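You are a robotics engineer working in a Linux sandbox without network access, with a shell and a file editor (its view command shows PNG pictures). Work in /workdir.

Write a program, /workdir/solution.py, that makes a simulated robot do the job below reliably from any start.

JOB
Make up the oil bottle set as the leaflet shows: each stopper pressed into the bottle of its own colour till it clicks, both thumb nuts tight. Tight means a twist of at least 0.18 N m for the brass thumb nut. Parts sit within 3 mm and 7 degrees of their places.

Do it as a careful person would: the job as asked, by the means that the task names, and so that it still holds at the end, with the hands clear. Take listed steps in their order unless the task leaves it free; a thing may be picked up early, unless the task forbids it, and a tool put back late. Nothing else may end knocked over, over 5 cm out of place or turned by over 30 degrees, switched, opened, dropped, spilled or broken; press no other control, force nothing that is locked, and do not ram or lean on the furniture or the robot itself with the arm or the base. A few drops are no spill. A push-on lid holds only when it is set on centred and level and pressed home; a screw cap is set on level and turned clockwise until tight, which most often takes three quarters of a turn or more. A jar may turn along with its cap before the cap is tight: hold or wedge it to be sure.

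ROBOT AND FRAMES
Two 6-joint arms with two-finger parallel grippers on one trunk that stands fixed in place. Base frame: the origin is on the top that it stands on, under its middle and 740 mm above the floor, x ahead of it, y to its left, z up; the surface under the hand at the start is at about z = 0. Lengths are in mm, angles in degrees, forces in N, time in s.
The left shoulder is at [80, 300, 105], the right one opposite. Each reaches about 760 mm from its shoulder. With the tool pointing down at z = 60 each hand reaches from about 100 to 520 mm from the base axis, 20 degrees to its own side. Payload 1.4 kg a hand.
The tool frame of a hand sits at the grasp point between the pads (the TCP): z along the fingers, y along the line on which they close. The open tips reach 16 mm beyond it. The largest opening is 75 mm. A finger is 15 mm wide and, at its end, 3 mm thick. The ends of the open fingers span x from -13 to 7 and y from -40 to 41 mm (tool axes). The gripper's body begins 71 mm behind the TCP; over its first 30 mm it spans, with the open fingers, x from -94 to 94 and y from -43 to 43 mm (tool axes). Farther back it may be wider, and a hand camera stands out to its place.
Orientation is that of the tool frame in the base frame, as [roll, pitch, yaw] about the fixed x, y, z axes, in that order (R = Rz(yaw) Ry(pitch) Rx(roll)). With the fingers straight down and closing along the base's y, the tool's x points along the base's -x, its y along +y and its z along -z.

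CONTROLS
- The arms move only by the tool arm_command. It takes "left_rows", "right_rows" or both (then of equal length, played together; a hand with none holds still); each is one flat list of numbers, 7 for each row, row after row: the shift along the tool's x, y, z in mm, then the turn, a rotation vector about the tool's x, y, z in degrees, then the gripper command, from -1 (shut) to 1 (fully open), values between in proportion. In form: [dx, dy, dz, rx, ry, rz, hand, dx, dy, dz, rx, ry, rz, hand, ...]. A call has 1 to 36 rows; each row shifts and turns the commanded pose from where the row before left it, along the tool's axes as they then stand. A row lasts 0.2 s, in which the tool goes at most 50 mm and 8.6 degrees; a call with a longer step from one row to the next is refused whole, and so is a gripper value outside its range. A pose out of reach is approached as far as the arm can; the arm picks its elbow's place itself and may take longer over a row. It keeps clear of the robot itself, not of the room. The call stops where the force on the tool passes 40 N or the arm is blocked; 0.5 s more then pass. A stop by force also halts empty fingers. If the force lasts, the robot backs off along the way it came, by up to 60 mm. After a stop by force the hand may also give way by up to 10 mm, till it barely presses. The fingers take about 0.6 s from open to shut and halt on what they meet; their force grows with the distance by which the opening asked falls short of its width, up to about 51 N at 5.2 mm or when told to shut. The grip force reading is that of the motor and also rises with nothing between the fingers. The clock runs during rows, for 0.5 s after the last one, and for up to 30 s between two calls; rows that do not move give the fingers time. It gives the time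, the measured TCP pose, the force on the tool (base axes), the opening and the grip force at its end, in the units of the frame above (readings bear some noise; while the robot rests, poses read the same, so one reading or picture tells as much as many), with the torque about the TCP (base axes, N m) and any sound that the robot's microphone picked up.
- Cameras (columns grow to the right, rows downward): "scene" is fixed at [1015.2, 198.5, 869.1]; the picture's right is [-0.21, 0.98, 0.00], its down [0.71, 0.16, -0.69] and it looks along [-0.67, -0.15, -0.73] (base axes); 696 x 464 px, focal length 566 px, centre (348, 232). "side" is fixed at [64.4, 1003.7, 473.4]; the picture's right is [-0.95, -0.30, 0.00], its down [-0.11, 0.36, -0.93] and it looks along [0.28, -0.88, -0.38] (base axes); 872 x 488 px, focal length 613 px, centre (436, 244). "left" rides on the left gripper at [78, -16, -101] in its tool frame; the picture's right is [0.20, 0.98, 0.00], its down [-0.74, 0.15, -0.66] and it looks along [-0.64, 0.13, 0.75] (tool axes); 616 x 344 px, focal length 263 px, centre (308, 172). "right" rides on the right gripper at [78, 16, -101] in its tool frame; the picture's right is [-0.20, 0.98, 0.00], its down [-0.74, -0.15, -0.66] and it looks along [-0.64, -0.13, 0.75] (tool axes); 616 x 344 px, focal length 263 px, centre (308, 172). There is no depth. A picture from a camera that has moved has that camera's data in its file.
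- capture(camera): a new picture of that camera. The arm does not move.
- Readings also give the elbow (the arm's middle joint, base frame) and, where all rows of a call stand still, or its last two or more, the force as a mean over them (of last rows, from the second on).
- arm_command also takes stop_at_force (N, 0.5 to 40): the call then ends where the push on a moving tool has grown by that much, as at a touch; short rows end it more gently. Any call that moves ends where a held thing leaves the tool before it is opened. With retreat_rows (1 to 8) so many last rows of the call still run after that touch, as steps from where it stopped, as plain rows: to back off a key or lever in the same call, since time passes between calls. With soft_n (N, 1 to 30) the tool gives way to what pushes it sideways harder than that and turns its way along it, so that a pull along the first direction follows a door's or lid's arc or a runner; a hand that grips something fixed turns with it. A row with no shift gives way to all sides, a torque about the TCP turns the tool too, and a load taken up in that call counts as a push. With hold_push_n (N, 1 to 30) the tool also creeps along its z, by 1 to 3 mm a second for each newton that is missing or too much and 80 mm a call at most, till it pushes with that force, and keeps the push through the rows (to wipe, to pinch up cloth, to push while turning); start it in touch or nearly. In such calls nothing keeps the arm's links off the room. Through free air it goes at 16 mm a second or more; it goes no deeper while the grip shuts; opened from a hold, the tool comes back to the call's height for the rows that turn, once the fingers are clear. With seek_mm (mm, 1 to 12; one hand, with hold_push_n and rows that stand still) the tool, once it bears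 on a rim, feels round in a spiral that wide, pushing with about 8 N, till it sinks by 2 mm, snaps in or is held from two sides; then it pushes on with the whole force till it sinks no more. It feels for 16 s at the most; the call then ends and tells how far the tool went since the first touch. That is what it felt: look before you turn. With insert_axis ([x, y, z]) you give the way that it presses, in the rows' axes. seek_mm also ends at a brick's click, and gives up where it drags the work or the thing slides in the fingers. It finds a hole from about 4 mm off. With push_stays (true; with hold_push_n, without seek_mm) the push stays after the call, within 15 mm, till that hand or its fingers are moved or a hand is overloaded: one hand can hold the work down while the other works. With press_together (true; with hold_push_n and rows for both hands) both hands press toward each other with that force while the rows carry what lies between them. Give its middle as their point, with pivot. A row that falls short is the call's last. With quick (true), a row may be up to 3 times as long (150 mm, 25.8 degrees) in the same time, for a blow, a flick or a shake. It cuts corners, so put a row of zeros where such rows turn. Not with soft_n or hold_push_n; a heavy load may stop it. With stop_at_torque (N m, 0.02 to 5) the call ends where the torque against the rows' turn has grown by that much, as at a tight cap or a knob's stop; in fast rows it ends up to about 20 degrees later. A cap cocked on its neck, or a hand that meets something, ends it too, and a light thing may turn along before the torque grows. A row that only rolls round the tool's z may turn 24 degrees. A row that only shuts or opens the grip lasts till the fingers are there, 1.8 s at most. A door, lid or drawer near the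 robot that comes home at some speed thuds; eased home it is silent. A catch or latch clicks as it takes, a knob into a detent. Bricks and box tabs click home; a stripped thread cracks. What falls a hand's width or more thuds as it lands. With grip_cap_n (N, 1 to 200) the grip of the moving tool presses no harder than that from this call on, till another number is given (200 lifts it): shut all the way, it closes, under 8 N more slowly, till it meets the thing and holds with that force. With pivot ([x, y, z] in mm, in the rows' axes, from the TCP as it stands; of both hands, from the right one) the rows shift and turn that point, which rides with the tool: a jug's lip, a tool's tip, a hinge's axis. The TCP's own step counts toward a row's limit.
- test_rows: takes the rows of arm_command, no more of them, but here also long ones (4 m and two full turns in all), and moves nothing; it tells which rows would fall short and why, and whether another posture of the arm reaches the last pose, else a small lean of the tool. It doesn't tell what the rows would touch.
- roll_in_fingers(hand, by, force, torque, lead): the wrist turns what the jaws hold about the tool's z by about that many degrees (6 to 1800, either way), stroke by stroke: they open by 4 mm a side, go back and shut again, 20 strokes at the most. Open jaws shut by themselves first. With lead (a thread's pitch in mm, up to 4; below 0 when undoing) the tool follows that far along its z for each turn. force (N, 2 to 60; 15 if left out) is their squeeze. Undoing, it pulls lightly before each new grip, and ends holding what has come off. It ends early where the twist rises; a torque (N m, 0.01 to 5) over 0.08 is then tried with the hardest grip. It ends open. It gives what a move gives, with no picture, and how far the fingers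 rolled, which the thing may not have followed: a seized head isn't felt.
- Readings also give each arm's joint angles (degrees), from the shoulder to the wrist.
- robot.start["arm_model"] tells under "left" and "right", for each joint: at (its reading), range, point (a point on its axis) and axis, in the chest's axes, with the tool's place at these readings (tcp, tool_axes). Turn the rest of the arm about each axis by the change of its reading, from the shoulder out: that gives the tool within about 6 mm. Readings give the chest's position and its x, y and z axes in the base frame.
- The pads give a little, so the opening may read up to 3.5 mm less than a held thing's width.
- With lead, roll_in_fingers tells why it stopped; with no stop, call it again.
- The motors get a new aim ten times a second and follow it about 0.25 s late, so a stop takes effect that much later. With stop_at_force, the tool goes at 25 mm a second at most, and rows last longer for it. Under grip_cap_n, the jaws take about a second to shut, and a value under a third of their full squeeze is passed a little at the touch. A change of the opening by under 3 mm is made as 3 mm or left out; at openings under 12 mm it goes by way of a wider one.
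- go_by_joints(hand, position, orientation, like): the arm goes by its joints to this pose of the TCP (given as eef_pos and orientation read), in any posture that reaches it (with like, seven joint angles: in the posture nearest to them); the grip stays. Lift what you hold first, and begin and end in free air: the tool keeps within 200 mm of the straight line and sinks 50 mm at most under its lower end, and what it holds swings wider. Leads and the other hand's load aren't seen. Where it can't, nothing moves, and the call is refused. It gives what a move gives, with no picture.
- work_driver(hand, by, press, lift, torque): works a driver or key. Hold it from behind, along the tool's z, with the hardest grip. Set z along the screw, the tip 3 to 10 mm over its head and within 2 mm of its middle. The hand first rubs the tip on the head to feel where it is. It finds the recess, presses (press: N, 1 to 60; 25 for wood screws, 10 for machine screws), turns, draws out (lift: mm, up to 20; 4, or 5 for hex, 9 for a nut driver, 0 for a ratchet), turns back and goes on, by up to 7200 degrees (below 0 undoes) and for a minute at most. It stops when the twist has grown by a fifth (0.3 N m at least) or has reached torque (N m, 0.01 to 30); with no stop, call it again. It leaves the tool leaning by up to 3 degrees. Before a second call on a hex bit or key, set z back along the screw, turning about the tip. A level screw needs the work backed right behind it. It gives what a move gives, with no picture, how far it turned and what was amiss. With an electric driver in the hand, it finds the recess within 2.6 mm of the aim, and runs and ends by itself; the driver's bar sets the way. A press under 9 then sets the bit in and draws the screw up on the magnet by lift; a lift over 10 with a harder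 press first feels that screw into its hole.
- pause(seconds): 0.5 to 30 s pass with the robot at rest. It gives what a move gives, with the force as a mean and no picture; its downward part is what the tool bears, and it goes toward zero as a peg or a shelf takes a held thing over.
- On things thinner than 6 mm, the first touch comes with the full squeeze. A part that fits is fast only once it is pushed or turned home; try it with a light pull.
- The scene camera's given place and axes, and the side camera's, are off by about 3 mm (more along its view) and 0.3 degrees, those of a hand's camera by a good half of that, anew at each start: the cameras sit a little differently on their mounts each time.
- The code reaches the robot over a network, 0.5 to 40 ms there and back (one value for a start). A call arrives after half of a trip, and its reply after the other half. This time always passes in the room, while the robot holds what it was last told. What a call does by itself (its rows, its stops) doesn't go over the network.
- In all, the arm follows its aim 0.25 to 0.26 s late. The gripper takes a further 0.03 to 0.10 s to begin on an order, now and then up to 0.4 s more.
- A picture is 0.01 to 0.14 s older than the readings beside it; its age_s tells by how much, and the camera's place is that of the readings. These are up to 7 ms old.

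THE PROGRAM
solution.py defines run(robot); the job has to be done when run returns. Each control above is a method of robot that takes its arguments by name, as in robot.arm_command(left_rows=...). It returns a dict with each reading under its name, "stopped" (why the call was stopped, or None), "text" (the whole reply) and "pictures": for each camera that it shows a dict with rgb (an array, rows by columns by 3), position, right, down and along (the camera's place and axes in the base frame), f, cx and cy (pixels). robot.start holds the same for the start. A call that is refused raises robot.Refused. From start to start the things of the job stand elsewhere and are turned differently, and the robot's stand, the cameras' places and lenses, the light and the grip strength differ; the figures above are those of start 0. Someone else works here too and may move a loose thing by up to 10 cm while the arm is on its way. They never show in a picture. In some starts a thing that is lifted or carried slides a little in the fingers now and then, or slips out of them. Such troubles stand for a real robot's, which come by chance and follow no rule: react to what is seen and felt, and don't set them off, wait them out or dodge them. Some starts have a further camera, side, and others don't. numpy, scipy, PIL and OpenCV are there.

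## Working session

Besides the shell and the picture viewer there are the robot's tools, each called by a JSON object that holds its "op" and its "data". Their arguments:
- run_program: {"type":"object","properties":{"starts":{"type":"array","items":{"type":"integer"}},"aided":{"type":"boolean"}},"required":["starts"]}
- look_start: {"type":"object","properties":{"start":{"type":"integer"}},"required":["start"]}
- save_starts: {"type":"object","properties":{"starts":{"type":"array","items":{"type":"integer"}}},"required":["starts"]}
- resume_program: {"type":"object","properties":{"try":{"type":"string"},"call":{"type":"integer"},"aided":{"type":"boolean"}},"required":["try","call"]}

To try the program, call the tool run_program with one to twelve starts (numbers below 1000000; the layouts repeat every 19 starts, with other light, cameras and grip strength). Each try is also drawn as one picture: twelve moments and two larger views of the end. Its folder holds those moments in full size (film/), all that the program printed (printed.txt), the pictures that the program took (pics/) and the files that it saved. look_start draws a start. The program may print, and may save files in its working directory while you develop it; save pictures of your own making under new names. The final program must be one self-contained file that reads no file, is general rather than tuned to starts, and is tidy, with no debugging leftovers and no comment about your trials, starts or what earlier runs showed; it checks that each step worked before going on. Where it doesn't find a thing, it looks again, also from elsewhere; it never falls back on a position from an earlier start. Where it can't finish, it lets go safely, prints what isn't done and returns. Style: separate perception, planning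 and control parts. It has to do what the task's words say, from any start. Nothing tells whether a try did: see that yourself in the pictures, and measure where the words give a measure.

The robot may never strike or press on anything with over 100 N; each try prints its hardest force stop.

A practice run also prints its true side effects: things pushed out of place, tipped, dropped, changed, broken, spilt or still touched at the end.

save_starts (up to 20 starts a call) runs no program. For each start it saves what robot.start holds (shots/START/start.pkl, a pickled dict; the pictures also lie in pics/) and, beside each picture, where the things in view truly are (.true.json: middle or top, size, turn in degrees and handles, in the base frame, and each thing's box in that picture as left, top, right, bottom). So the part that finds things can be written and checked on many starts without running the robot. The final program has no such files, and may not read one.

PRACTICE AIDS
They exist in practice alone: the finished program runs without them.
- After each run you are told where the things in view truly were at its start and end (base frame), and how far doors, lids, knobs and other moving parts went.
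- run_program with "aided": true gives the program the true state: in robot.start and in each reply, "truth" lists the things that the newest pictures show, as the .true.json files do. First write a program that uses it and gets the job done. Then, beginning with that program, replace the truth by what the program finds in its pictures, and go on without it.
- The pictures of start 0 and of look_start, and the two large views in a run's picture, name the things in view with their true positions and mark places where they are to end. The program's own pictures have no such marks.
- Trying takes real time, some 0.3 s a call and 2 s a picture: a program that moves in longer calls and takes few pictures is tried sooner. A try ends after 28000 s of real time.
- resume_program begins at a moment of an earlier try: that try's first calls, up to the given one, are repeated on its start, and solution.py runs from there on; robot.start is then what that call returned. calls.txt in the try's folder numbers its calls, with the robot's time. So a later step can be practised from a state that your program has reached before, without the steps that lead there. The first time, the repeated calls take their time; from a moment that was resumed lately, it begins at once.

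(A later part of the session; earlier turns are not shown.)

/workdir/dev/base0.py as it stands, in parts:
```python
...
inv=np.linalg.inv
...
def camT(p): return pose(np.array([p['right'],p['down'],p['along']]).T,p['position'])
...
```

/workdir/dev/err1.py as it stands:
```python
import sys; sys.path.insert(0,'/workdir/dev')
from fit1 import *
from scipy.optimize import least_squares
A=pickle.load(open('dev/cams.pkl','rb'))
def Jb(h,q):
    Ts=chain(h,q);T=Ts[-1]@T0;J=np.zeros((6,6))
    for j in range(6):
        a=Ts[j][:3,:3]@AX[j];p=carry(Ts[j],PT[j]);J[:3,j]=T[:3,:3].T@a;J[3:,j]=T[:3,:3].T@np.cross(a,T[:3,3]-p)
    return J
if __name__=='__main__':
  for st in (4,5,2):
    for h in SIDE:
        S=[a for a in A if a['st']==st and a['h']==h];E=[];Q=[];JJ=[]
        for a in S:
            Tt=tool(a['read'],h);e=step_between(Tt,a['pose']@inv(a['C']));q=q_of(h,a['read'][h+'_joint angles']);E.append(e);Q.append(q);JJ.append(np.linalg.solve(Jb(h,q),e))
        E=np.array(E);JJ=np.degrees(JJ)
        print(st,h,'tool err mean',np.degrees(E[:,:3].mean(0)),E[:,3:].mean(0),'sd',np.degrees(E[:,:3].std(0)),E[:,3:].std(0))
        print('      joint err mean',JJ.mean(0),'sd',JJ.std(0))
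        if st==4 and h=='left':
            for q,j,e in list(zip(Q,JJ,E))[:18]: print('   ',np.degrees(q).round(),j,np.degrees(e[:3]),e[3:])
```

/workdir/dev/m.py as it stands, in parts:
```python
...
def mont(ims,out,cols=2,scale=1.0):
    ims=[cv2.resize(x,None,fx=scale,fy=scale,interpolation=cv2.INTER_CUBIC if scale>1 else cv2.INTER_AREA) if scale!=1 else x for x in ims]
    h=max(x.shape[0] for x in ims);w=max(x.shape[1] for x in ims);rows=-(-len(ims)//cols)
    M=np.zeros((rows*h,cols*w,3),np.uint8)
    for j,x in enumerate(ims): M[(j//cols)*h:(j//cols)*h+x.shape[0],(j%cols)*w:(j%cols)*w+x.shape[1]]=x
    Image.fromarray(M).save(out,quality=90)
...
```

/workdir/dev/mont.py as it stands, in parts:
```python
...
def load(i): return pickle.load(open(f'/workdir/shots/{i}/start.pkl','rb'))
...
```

```bash
cd /workdir; cat dev/fit1.py dev/fit2.py dev/m.py dev/err2.py; cat dev/tr.py
```

```text
import sys; sys.path.insert(0,'/workdir/dev')
from base0 import *
from lib import *
from m import mont
def hand_solids(w):
    S=[]
    for s in(-1,1):
        P=[(x,s*(w/2+y),z) for x,y0,y1,z in [(7,0,2.5,12),(-5,0,2.5,12),(7,1,6,-16),(-30,1,6,-16),(7,3,23,-54),(-62,3,23,-54),(7,3,23,-72),(-62,3,23,-72)] for y in(y0,y1)]
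        S.append(Solid(P))
    S.append(Solid(corners((-90,w/2-38,-80),(7,w/2+23,-66))));S.append(Solid(corners((-90,-w/2-23,-80),(7,-w/2+38,-66))));S.append(Solid(corners((-90,-44,-90),(7,44,-75))))
    return S
class Pic:
    def __init__(s,e):
        p=e['pic'];s.rgb=p['rgb'];s.f=p['f'];s.c=np.array([p['cx']-.5,p['cy']-.5]);s.pose=camT(p);U,_,V=np.linalg.svd(s.pose[:3,:3]);s.pose[:3,:3]=U@V;s.pose0=s.pose.copy()
        x=s.rgb.astype(np.float32);s.x=x
        s.ch=np.dstack([x.mean(2),(x[...,0]-x[...,2])*.7,(x[...,1]-(x[...,0]+x[...,2])/2)*1.0])
        b=cv2.GaussianBlur(x,(0,0),.8);s.wood=np.clip(((b[...,0]-b[...,2])/(b.sum(2)+20)-.13)/.08,0,1)*(b[...,0]>b[...,1])
        s.h=e['cam'];s.block=[]
        if s.h in SIDE:
            s.C=inv(tool(e['read'],s.h))@s.pose;s.block=hand_solids(e['read'][s.h+'_opening'])
    def proj(s,X): return X[:,:2]/X[:,2:]*s.f+s.c
def visible(pic,things,k,pose=None):
    shape,T=things[k];cam=pic.pose if pose is None else pose
    Tco=inv(cam)@T;eye=inv(Tco)[:3,3];P,m,paint,sil=shape.outline(eye)
    X=carry(Tco,P);ok=X[:,2]>30;uv=pic.proj(np.where(ok[:,None],X,1));H,W=pic.rgb.shape[:2]
    ok&=(uv[:,0]>4)&(uv[:,0]<W-5)&(uv[:,1]>4)&(uv[:,1]<H-5)
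    P,m,paint,sil=P[ok],m[ok],paint[ok],sil[ok];hid=np.zeros(len(P),bool)
    for j,(sh,Tj) in enumerate(things):
        A=inv(Tj)@T;Q=carry(A,P);ey=carry(A,eye)
        if j==k: Q=Q+unit(ey-Q)*1.5
        for so in sh.solids: hid|=so.hides(Q,ey,-.5 if j==k else 1.)
    if pic.block:
        Q=carry(pic.C@Tco,P)
        for so in pic.block: hid|=so.hides(Q,pic.C[:3,3],2.5)
    P,m,paint,sil=P[~hid],m[~hid],paint[~hid],sil[~hid]
    X=carry(Tco,P);n=unit((m@Tco[:3,:3].T)[:,:2])
    return dict(P=P,m=m,paint=paint,sil=sil,X=X,uv=pic.proj(X),n=n)
def profile(img,uv,n,reach,step=.5):
    s=np.arange(-reach,reach+.01,step);t=n[:,::-1]*[1,-1];acc=0
    for o in(-1.2,0,1.2):
        g=(uv[:,None]+n[:,None]*s[None,:,None]+t[:,None]*o).astype(np.float32)
        acc=acc+cv2.remap(img,g[...,0],g[...,1],cv2.INTER_LINEAR,borderMode=cv2.BORDER_REPLICATE)
    return s,acc/3
def edges(pic,v,reach,sigma):
    s,pr=profile(pic.ch,v['uv'],v['n'],reach+1.5)
    g=np.linalg.norm(pr[:,4:]+pr[:,3:-1]-pr[:,1:-3]-pr[:,:-4],axis=2)/2;s=s[2:-2]
    st=g/(pr[:,2:-2,0]*.04+2.5);pk=(g[:,1:-1]>=g[:,:-2])&(g[:,1:-1]>g[:,2:])
    sc=pk*(st[:,1:-1]**2/(st[:,1:-1]**2+4))*np.exp(-s[1:-1]**2/2/sigma**2)*(st[:,1:-1]>.8)
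    k=sc.argmax(1)+1;i=np.arange(len(k));a,b,c=g[i,k-1],g[i,k],g[i,k+1]
    d=s[k]+.25*(a-c)/np.minimum(a-2*b+c,-1e-6)
    return np.clip(d,-reach-1,reach+1),(sc.max(1)>0)*st[i,k]**2/(st[i,k]**2+4)
def jac(pic,v):
    X=v['X'];n=v['n'];g=np.c_[n,-dot(n,X[:,:2])/X[:,2]]*pic.f/X[:,2:]
    return np.hstack([np.cross(X,g),g])     # wrt twist of the points in the camera frame
def coarse(pic,v,R=40):
    g=cv2.GaussianBlur(pic.wood,(0,0),1.2);H,W=g.shape;sel=v['sil']&(v['paint']==1);uv,n=v['uv'][sel],v['n'][sel];best=(-1e9,)
    d=np.arange(-R,R+1,2);DX,DY=np.meshgrid(d,d);c=uv.mean(0)
    for ro in D([-6,-3,0,3,6]):
        Q=Rz(ro)[:2,:2];u=(uv-pic.c)@Q.T+pic.c;m=n@Q.T;sc=0
        for sg in(-1,1):
            p=np.round(u+sg*2.5*m).astype(int);sc=sc-sg*g[np.clip(p[:,1,None,None]+DY,0,H-1),np.clip(p[:,0,None,None]+DX,0,W-1)].sum(0)
        k=np.unravel_index(sc.argmax(),sc.shape)
        if sc[k]>best[0]: best=(sc[k],ro,DX[k],DY[k])
    _,ro,dx,dy=best;c2=(c-pic.c)@Rz(ro)[:2,:2].T;a=unit(np.r_[c2,pic.f]);b=unit(np.r_[c2+[dx,dy],pic.f])
    pic.pose=pic.pose@frame((rot(np.cross(a,b))@Rz(ro)).T)
def fitcam(pic,things,ks,sched):
    for reach in sched:
        V=[visible(pic,things,k) for k in ks];V=[v for v in V if len(v['P'])]
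        if not V: return 0,9,np.eye(6)
        v={a:np.concatenate([x[a] for x in V]) for a in V[0]}
        d,w=edges(pic,v,reach,reach*.6);J=jac(pic,v);x=np.zeros(6)
        pri=np.diag(1/np.array([.1]*3+[15]*3)**2);x0=step_between(pic.pose0,pic.pose)
        for it in range(4):
            r=d-J@x;ww=w/(1+(r/(reach*.25))**2)/(reach*.3)**2;Hh=(J.T*ww)@J
            x=np.linalg.solve(Hh+pri,(J.T*ww)@d+pri@x0)
        pic.pose=nudged(pic.pose,-x)
    r=d-J@x;return ((np.abs(r)<1)&(w>0)).mean(),np.median(np.abs(r[w>0])),Hh
def draw(pic,things,S=2,ks=None):
    im=cv2.resize((255*(pic.rgb/255)**.75).astype(np.uint8),None,fx=S,fy=S,interpolation=cv2.INTER_CUBIC)
    for k in ks or range(len(things)):
        for u in visible(pic,things,k)['uv']: cv2.circle(im,tuple(np.round((u+.5)*S-.5).astype(int)),1 if S>2 else 0,(0,255,255),-1)
    return im
def truthpose(t): return frame(Rz(D(t['yaw'])),[*t['centre'][:2],0])
if __name__=='__main__':
    import time
    L=pickle.load(open('runs/005_start4/log.pkl','rb'));sh=caddy_shape();ims=[]
    for i in (64,35,78,29):
        t=time.time();e=L[i];pic=Pic(e);things=[(sh,truthpose(e['truth'][0]))]
        coarse(pic,visible(pic,things,0));print(fitcam(pic,things,[0],[6,5,4,3,3,2])[:2],np.degrees(step_between(pic.pose0,pic.pose)[:3]),step_between(pic.pose0,pic.pose)[3:],time.time()-t)
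        ims.append(draw(pic,things,3)[:780,540:1340])
    mont(ims,'v/a.jpg',2,1)
import sys; sys.path.insert(0,'/workdir/dev')
from fit1 import *
def levels(data,shape_fn,par,fixed):
    """joint least squares of camera poses and shape parameters"""
    sh=shape_fn(**par);names=[k for k in par if k not in fixed];dP={}
    for k in names:
        s2=shape_fn(**{**par,k:par[k]+1e-3})
        dP[k]=(s2.edges[:,:3]-sh.edges[:,:3])/1e-3 if s2.edges.shape==sh.edges.shape else None
    A=np.eye(len(names))*1.;b=np.zeros(len(names));from scipy.spatial import cKDTree
    tree=cKDTree(sh.edges[:,:3])
    for pic,T in data:
        th=[(sh,T)];q=fitcam(pic,th,[0],[3,2]);v=visible(pic,th,0);d,w=edges(pic,v,2,1.2);J=jac(pic,v);dist,ix=tree.query(v['P'])
        Rco=(inv(pic.pose)@T)[:3,:3];K=np.array([dot(J[:,3:],dP[k][ix]@Rco.T)*(dist<1e-6) for k in names]).T
        w=w/(1+(d/.5)**2)/.5**2;Hc=(J.T*w)@J;B=(J.T*w)@K;S=np.linalg.solve(Hc,B)
        A+=(K.T*w)@K-B.T@S;b+=(K.T*w)@d-S.T@((J.T*w)@d)
    x=np.linalg.solve(A,b);return {**par,**{k:round(par[k]+v,2) for k,v in zip(names,x)}}
if __name__=='__main__':
    par=dict(F=8.01,W=45.03,I=56.01,G=62.02,O=67.9,gx=2.51,gy=3.51,p0=73.01,p1=91.02,pw=11.01,H=185.02,BX=94.01,BY=68.2)
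    sh=caddy_shape(**par);data=[];meta=[]
    for st in (4,5,2):
        L=pickle.load(open(f'runs/005_start{st}/log.pkl','rb'))
        for i,e in enumerate(L):
            if e['tag']!='view': continue
            pic=Pic(e);T=truthpose(e['truth'][0]);things=[(sh,T)]
            coarse(pic,visible(pic,things,0));q=fitcam(pic,things,[0],[6,5,4,3,3,2])
            if q[0]>.7: data.append((pic,T));meta.append((st,i,e['read'],e['cmd']));pic.x=pic.wood=None
        del L
    print(len(data))
    for it in range(4):
        par=levels(data,caddy_shape,par,['BX']);print({k:float(v) for k,v in par.items()})
    out=[]
    for (pic,T),(st,i,r,cmd) in zip(data,meta):
        q=fitcam(pic,[(caddy_shape(**par),T)],[0],[2,2]);out.append(dict(st=st,i=i,h=pic.h,read=r,cmd=cmd,pose=pic.pose,pose0=pic.pose0,C=pic.C,H=q[2],q=q[:2],T=T))
    pickle.dump(out,open('dev/cams.pkl','wb'))
import sys,pickle,numpy as np,cv2
from PIL import Image
def mont(ims,out,cols=2,scale=1.0):
    ims=[cv2.resize(x,None,fx=scale,fy=scale,interpolation=cv2.INTER_CUBIC if scale>1 else cv2.INTER_AREA) if scale!=1 else x for x in ims]
    h=max(x.shape[0] for x in ims);w=max(x.shape[1] for x in ims);rows=-(-len(ims)//cols)
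    M=np.zeros((rows*h,cols*w,3),np.uint8)
    for j,x in enumerate(ims): M[(j//cols)*h:(j//cols)*h+x.shape[0],(j%cols)*w:(j%cols)*w+x.shape[1]]=x
    Image.fromarray(M).save(out,quality=90)
if __name__=='__main__':
    L=pickle.load(open(sys.argv[1],'rb'));idx=eval(sys.argv[2]);ims=[]
    for i in idx:
        im=L[i]['pic']['rgb'].copy();cv2.putText(im,f"{i} {L[i]['tag']}",(4,14),0,0.45,(255,255,0),1);ims.append(im)
    mont(ims,'/workdir/v/a.jpg',int(sys.argv[3]),float(sys.argv[4]))
import sys; sys.path.insert(0,'/workdir/dev')
from err1 import *
def Ad(T):
    R=T[:3,:3];p=T[:3,3];K=np.array([[0,-p[2],p[1]],[p[2],0,-p[0]],[-p[1],p[0],0]]);M=np.zeros((6,6));M[:3,:3]=R;M[3:,3:]=R;M[3:,:3]=K@R;return M
MASS=[(1,[80,0,240],1.2),(2,[210,0,415],1.0),(3,[335,0,400],.45),(4,[325,0,340],.4),(5,[320,0,270],.7)]
def grav(h,q):
    Ts=chain(h,q);t=np.zeros(6)
    for j in range(6):
        a=Ts[j][:3,:3]@AX[j];p=carry(Ts[j],PT[j])
        for k,c,m in MASS:
            if k>=j: t[j]+=a@np.cross(carry(Ts[k],np.array(c,float))-p,[0,0,-9.81*m])/1000
    return t
def feats(a):
    h=a['h'];q=q_of(h,a['read'][h+'_joint angles']);Tt=tool(a['read'],h);J=Jb(h,q)*RAD;g=grav(h,q);U=np.diag([RAD]*3+[1]*3)
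    return dict(off=J,tool=U,toolp=U[:,3:],base=Ad(inv(Tt)@shift(300,0,0))@U,basep=(Ad(inv(Tt)@shift(300,0,0))@U)[:,2:5],basez=(Ad(inv(Tt)@shift(300,0,0))@U)[:,5:],grav=(J*g)[:,1:5],gain=J*q,sign=(J*np.tanh(g/.05))[:,4:],sin=np.hstack([J*np.sin(q),J*np.cos(q)]))
def fit(S,keys,show=False):
    Aa=[];b=[];F0=[];E0=[]
    for a in S:
        F=feats(a);F=np.hstack([F[k] for k in keys]);Tt=tool(a['read'],a['h'])
        e=step_between(Tt,a['pose']@inv(a['C']));M=Ad(inv(a['C']));cov=inv(M.T@a['H']@M)*16+np.diag([(.05*RAD)**2]*3+[.1**2]*3);Lw=np.linalg.cholesky(inv(cov)).T
        Aa.append(Lw@F);b.append(Lw@e);F0.append(F);E0.append(e)
    Aa=np.vstack(Aa);b=np.concatenate(b);x=np.linalg.solve(Aa.T@Aa+np.eye(Aa.shape[1])/10**2,Aa.T@b);r=np.array(E0)-np.array(F0)@x
    if show: print('     ',x)
    return np.sqrt(np.mean((b-Aa@x)**2)),np.degrees(np.median(np.abs(r[:,:3]),0))*1.48,np.median(np.abs(r[:,3:]),0)*1.48
if __name__=='__main__':
  for keys in (['off','basep'],['off','tool','basep'],['off','base'],['off','tool','base'],['off','grav','basep','toolp'],['off','tool','base','grav'],['off','tool','base','gain'],['off','tool','base','grav','sign']):
    print(keys)
    for st in (4,5,2):
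        for h in SIDE:
            print('  ',st,h,*fit([a for a in A if a['st']==st and a['h']==h],keys,show=keys==['off','tool','base','grav']))
import json,glob,pickle,numpy as np
def truth(i):
    seen={}
    for f in sorted(glob.glob(f'/workdir/shots/{i}/pics/*.true.json')):
        for t in json.load(open(f))['things']:
            seen[(t['name'],tuple(t['centre']))]=t
    return list(seen.values())
if __name__=='__main__':
  for i in range(19):
    T=truth(i)
    s=pickle.load(open(f'/workdir/shots/{i}/start.pkl','rb'))
    print(i,s['left_eef_pos'],s['right_eef_pos'],s['chest position'])
    print('   ',' '.join('%s(%d,%d|%d%s)'%(''.join(w[:2] for w in t['name'].split()),t['centre'][0],t['centre'][1],t['yaw'],'' if t['tilt']==0 else ' t%d'%t['tilt']) for t in sorted(T,key=lambda t:t['name'].split()[::-1])))
```

View /workdir/start0/pics/000_scene.png

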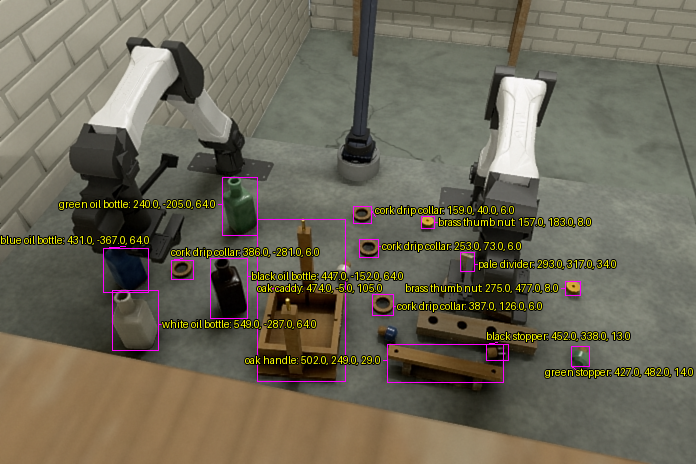

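```bash
cd /workdir; python3 -c "
import pickle
L=pickle.load(open('runs/006_start4/log.pkl','rb'))
print([(i,e['cam'][0],e['tag']) for i,e in enumerate(L)])
import json
for t in L[0]['truth']: print(t)
L=pickle.load(open('runs/003_start0/log.pkl','rb'))
print([(i,e['cam'][0],e['tag']) for i,e in enumerate(L)])
"; cat shots/4/pics/*scene*.true.json | head -c 1500
```

```text
[(0, 'l', 'div'), (1, 'l', 'div'), (2, 'l', 'div'), (3, 'l', 'div'), (4, 'l', 'div'), (5, 'l', 'div'), (6, 'l', 'div'), (7, 'l', 'div'), (8, 'l', 'handle'), (9, 'l', 'handle'), (10, 'l', 'handle'), (11, 'l', 'handle'), (12, 'l', 'handle'), (13, 'l', 'handle'), (14, 'l', 'handle'), (15, 'l', 'block'), (16, 'l', 'block'), (17, 'l', 'block'), (18, 'l', 'block'), (19, 'l', 'nut'), (20, 'l', 'nut'), (21, 'l', 'nut'), (22, 'l', 'nut'), (23, 'l', 'nut'), (24, 'l', 'stopper'), (25, 'l', 'stopper'), (26, 'l', 'leaf'), (27, 'l', 'leaf'), (28, 'l', 'leaf'), (29, 'l', 'leaf'), (30, 'r', 'bottle'), (31, 'r', 'bottle'), (32, 'r', 'bottle'), (33, 'r', 'bottle'), (34, 'r', 'bottle'), (35, 'r', 'bottle'), (36, 'r', 'bottle'), (37, 'r', 'bottle'), (38, 'r', 'bottle'), (39, 'r', 'bottle'), (40, 'r', 'bottle'), (41, 'r', 'bottle'), (42, 'r', 'collar'), (43, 'r', 'collar'), (44, 'r', 'collar'), (45, 'r', 'collar'), (46, 'r', 'collar')]
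{'name': 'oak caddy', 'centre': [320.0, 42.0, 105.0], 'size': [188.0, 136.0, 209.0], 'yaw': 2.0, 'tilt': 0, 'foot_top_z': [0.0, 209.0]}
{'name': 'pale divider', 'centre': [231.0, 315.0, 34.0], 'size': [123.0, 6.0, 56.0], 'yaw': -90.0, 'tilt': 0, 'foot_top_z': [6.0, 62.0]}
{'name': 'dark divider', 'centre': [279.0, 315.0, 34.0], 'size': [123.0, 4.0, 56.0], 'yaw': -90.0, 'tilt': 0, 'foot_top_z': [6.0, 62.0]}
{'name': 'oak handle', 'centre': [437.0, 343.0, 29.0], 'size': [192.0, 22.0, 12.0], 'yaw': -93.0, 'tilt': 0, 'foot_top_z': [23.0, 35.0]}
{'name': 'green oil bottle', 'centre': [131.0, 131.0, 64.0], 'size': [50.0, 50.0, 128.0], 'yaw': 2.0, 'tilt': 0, 'foot_top_z': [0.0, 128.0]}
{'name': 'cork drip collar', 'centre': [558.0, -93.0, 6.0], 'size': [40.0, 38.0, 11.0], 'yaw': -20.0, 'tilt': 0, 'foot_top_z': [0.0, 11.0]}
{'name': 'black oil bottle', 'centre': [235.0, -381.0, 64.0], 'size': [50.0, 50.0, 128.0], 'yaw': -9.0, 'tilt': 0, 'foot_top_z': [0.0, 128.0]}
{'name': 'cork drip collar', 'centre': [43.0, -162.0, 6.0], 'size': [40.0, 38.0, 11.0], 'yaw': -132.0, 'tilt': 0, 'foot_top_z': [0.0, 11.0]}
{'name': 'white oil bottle', 'centre': [498.0, -293.0, 64.0], 'size': [50.0, 50.0, 128.0], 'yaw': -111.0, 'tilt': 0, 'foot_top_z': [0.0, 128.0]}
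{'name': 'cork drip collar', 'centre': [361.0, -294.0, 6.0], 'size': [40.0, 38.0, 11.0], 'yaw': 175.0, 'tilt': 0, 'foot_top_z': [0.0, 11.0]}
{'name': 'blue oil bottle', 'centre': [487.0, 18.0, 64.0], 'size': [50.0, 50.0, 128.0], 'yaw': -61.0, 'tilt': 0, 'foot_top_z': [0.0, 128.0]}
{'name': 'cork drip collar', 'centre': [261.0, -111.0, 6.0], 'size': [40.0, 38.0, 11.0], 'yaw': -177.0, 'tilt': 0, 'foot_top_z': [0.0, 11.0]}
{'name': 'brass thumb nut', 'centre': [206.0, 198.0, 8.0], 'size': [26.0, 26.0, 16.0], 'yaw': -56.0, 'tilt': 0, 'foot_top_z': [0.0, 16.0]}
{'name': 'brass thumb nut', 'centre': [263.0, 519.0, 8.0], 'size': [26.0, 26.0, 16.0], 'yaw': 14.0, 'tilt': 0, 'foot_top_z': [0.0, 16.0]}
{'name': 'green stopper', 'centre': [456.0, 202.0, 14.0], 'size': [27.0, 27.0, 34.0], 'yaw': 171.0, 'tilt': 93, 'foot_top_z': [-5.0, 32.0]}
{'name': 'black stopper', 'centre': [518.0, 393.0, 14.0], 'size': [27.0, 27.0, 34.0], 'yaw': 3.0, 'tilt': 93, 'foot_top_z': [-6.0, 33.0]}
[(0, 'l', 'leaf'), (1, 'l', 'div'), (2, 'l', 'handle'), (3, 'l', 'stopper'), (4, 'l', 'nut'), (5, 'l', 'caddy'), (6, 'r', 'caddy'), (7, 'r', 'bottle'), (8, 'r', 'collar')]
{"time_s": 0.0, "things": [{"name": "oak caddy", "centre": [320.0, 42.0, 105.0], "size": [188.0, 136.0, 209.0], "yaw": 2.0, "tilt": 0, "foot_top_z": [0.0, 209.0], "box": [296, 194, 369, 327]}, {"name": "pale divider", "centre": [231.0, 315.0, 34.0], "size": [123.0, 6.0, 56.0], "yaw": -90.0, "tilt": 0, "foot_top_z": [6.0, 62.0], "box": [435, 243, 472, 259]}, {"name": "dark divider", "centre": [279.0, 315.0, 34.0], "size": [123.0, 4.0, 56.0], "yaw": -90.0, "tilt": 0, "foot_top_z": [6.0, 62.0], "box": [435, 263, 467, 277]}, {"name": "oak handle", "centre": [437.0, 343.0, 29.0], "size": [192.0, 22.0, 12.0], "yaw": -93.0, "tilt": 0, "foot_top_z":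 [23.0, 35.0], "box": [429, 333, 530, 361]}, {"name": "green oil bottle", "centre": [131.0, 131.0, 64.0], "size": [50.0, 50.0, 128.0], "yaw": 2.0, "tilt": 0, "foot_top_z": [0.0, 128.0], "box": [373, 178, 397, 225]}, {"name": "cork drip collar", "centre": [558.0, -93.0, 6.0], "size": [40.0, 38.0, 11.0], "yaw": -20.0, "tilt": 0, "foot_top_z": [0.0, 11.0], "box": [236, 373, 258, 396]}, {"name": "black oil bottle", "centre": [235.0, -381.0, 64.0], "size": [50.0, 50.0, 128.0], "yaw": -9.0, "tilt": 0, "foot_top_z": [0.0, 128.0], "box": [132, 193, 170, 241]}, {"name": "cork drip collar", "centre": [43.0, -162.0, 6.0], "size": [40.0, 38.0, 11.0], "yaw": -132.0, "tilt": 0, "foot_top_z": [0.0, 11.0], "box": [259, 167, 276, 182]}, {"name": "white oil bottle", "centre": [498.0, -293.0, 64.0], "size": [50.0, 50.0, 128.0], "yaw": -111.0, "tilt": 0, "foo
```

```bash
cd /workdir; python3 dev/m.py runs/006_start4/log.pkl "[1,5,10,16,21,24,27,33,44]" 3 1.0
```

```text
(no output)
```

View /workdir/v/a.jpg

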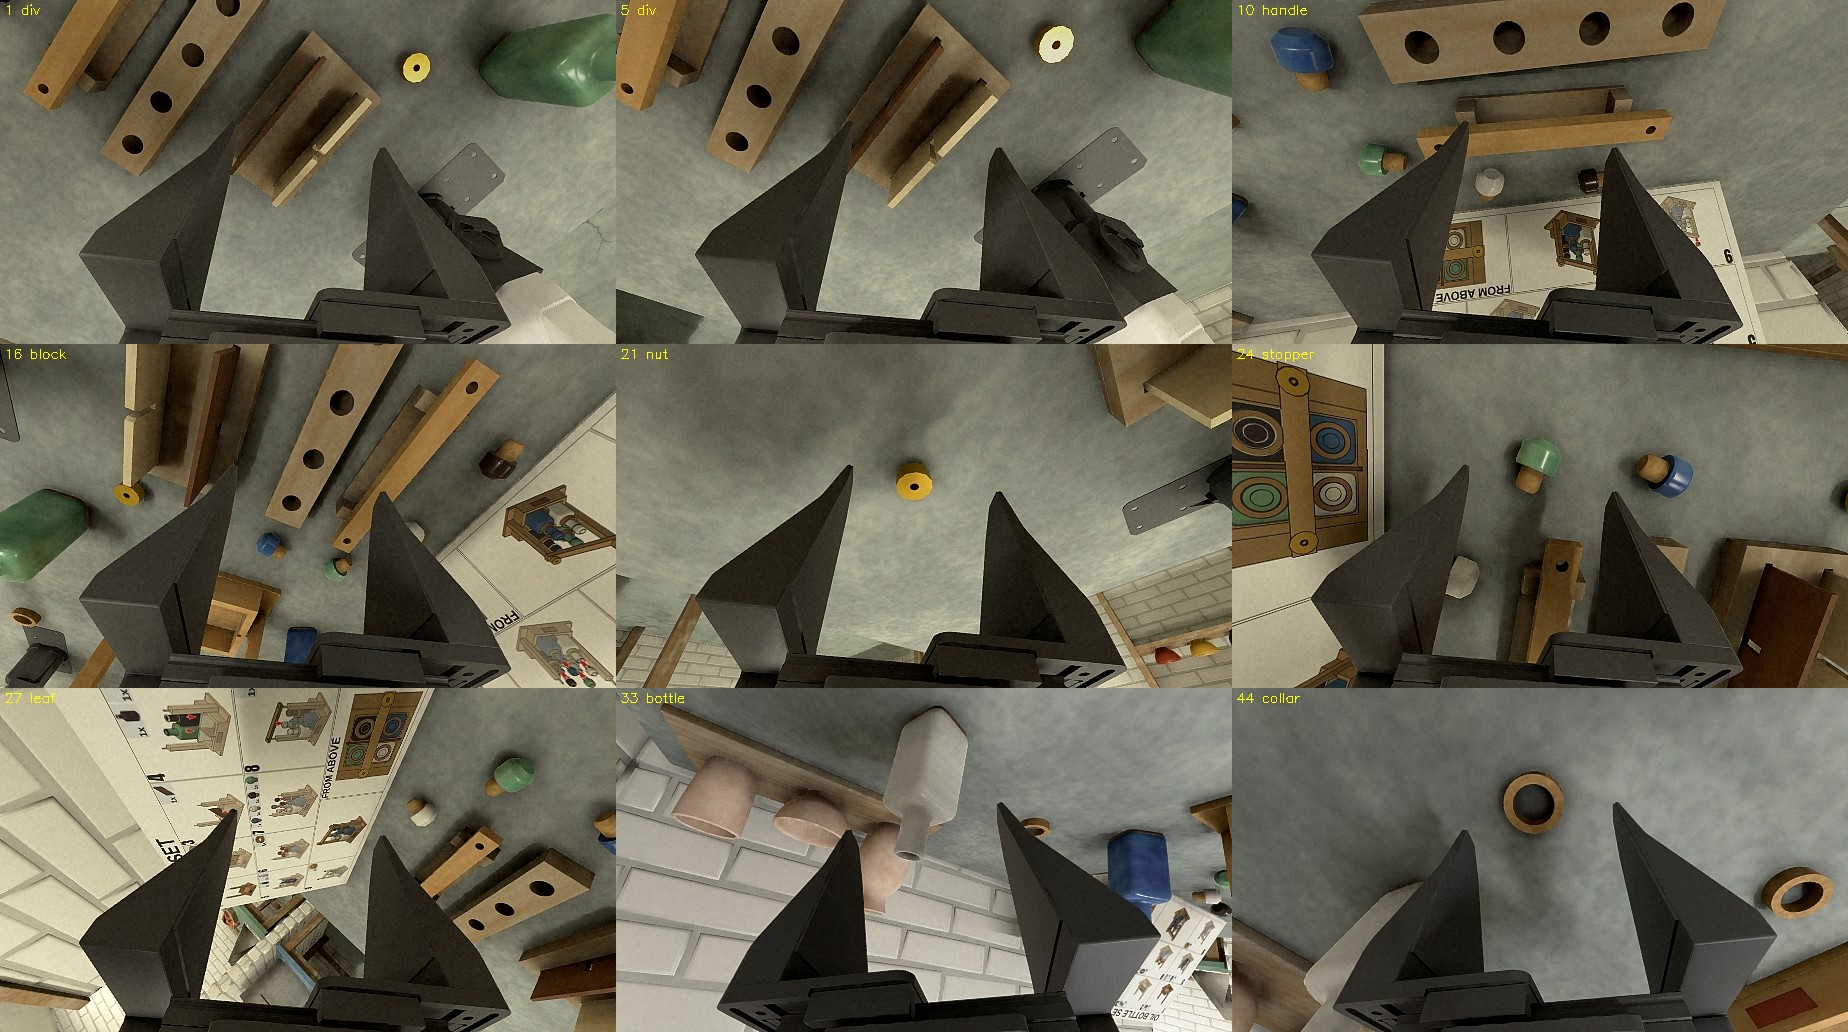

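```bash
cd /workdir; cat > dev/crop.py <<'E'
import sys; sys.path.insert(0,'/workdir/dev')
from base0 import *
from m import mont
def crop(im,u,v,r,S):
    M=np.array([[S,0,-(u-r)*S],[0,S,-(v-r)*S]],float)
    x=cv2.warpAffine(im,M,(int(2*r*S),int(2*r*S)),flags=cv2.INTER_CUBIC)
    return (255*(x/255)**.7).astype(np.uint8)[::-1,::-1].copy()
E
python3 - <<'E'
import sys; sys.path.insert(0,'/workdir/dev')
from crop import *
L=pickle.load(open('runs/006_start4/log.pkl','rb'))
ims=[]
def add(i,name,r):
    e=L[i];p=e['pic'];t=[t for t in e['truth'] if name in t['name']]
    X=[inv(camT(p))@np.r_[x['centre'],1] for x in t];X=min(X,key=lambda X:np.linalg.norm(X[:3]))
    ims.append(crop(p['rgb'],X[0]/X[2]*p['f']+p['cx'],X[1]/X[2]*p['f']+p['cy'],r,150/r))
for i in (19,20,22,23): add(i,'nut',50)
ims.append(crop(L[24]['pic']['rgb'],305,120,40,150/40));ims.append(crop(L[24]['pic']['rgb'],435,130,40,150/40))
for i in (30,31,32,34,36,38): add(i,'bottle',110)
mont(ims,'v/a.jpg',6,1)
E
```

```text
(no output)
```

View /workdir/v/a.jpg

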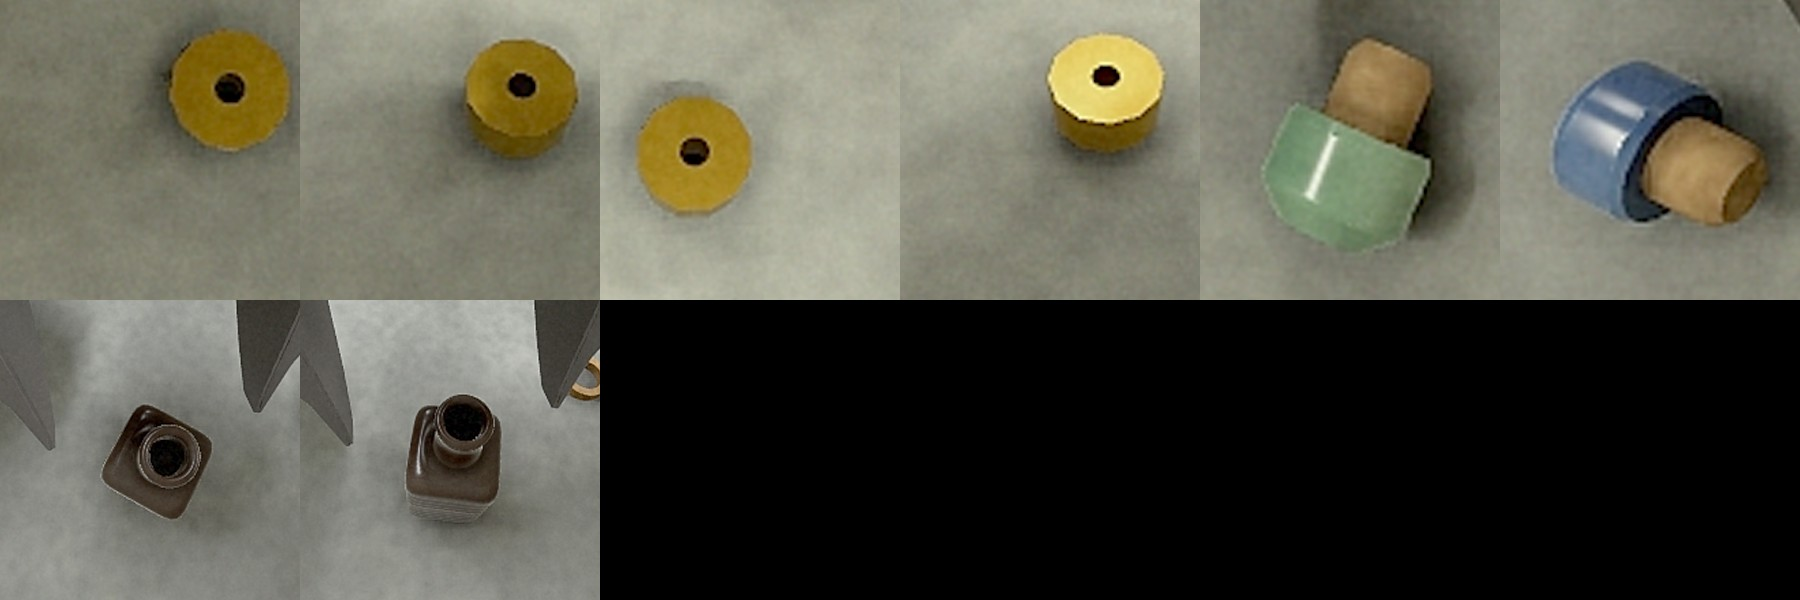

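```bash
cd /workdir; python3 - <<'E'
import sys; sys.path.insert(0,'/workdir/dev')
from crop import *
L=pickle.load(open('runs/006_start4/log.pkl','rb'))
ims=[]
for i in (32,33,34,35,36,37,38,39,40,41):
    im=L[i]['pic']['rgb'][:260,170:470][::-1,::-1]; ims.append((255*(im/255)**.75).astype(np.uint8))
mont(ims,'v/a.jpg',5,1.25)
E
```

```text
(no output)
```

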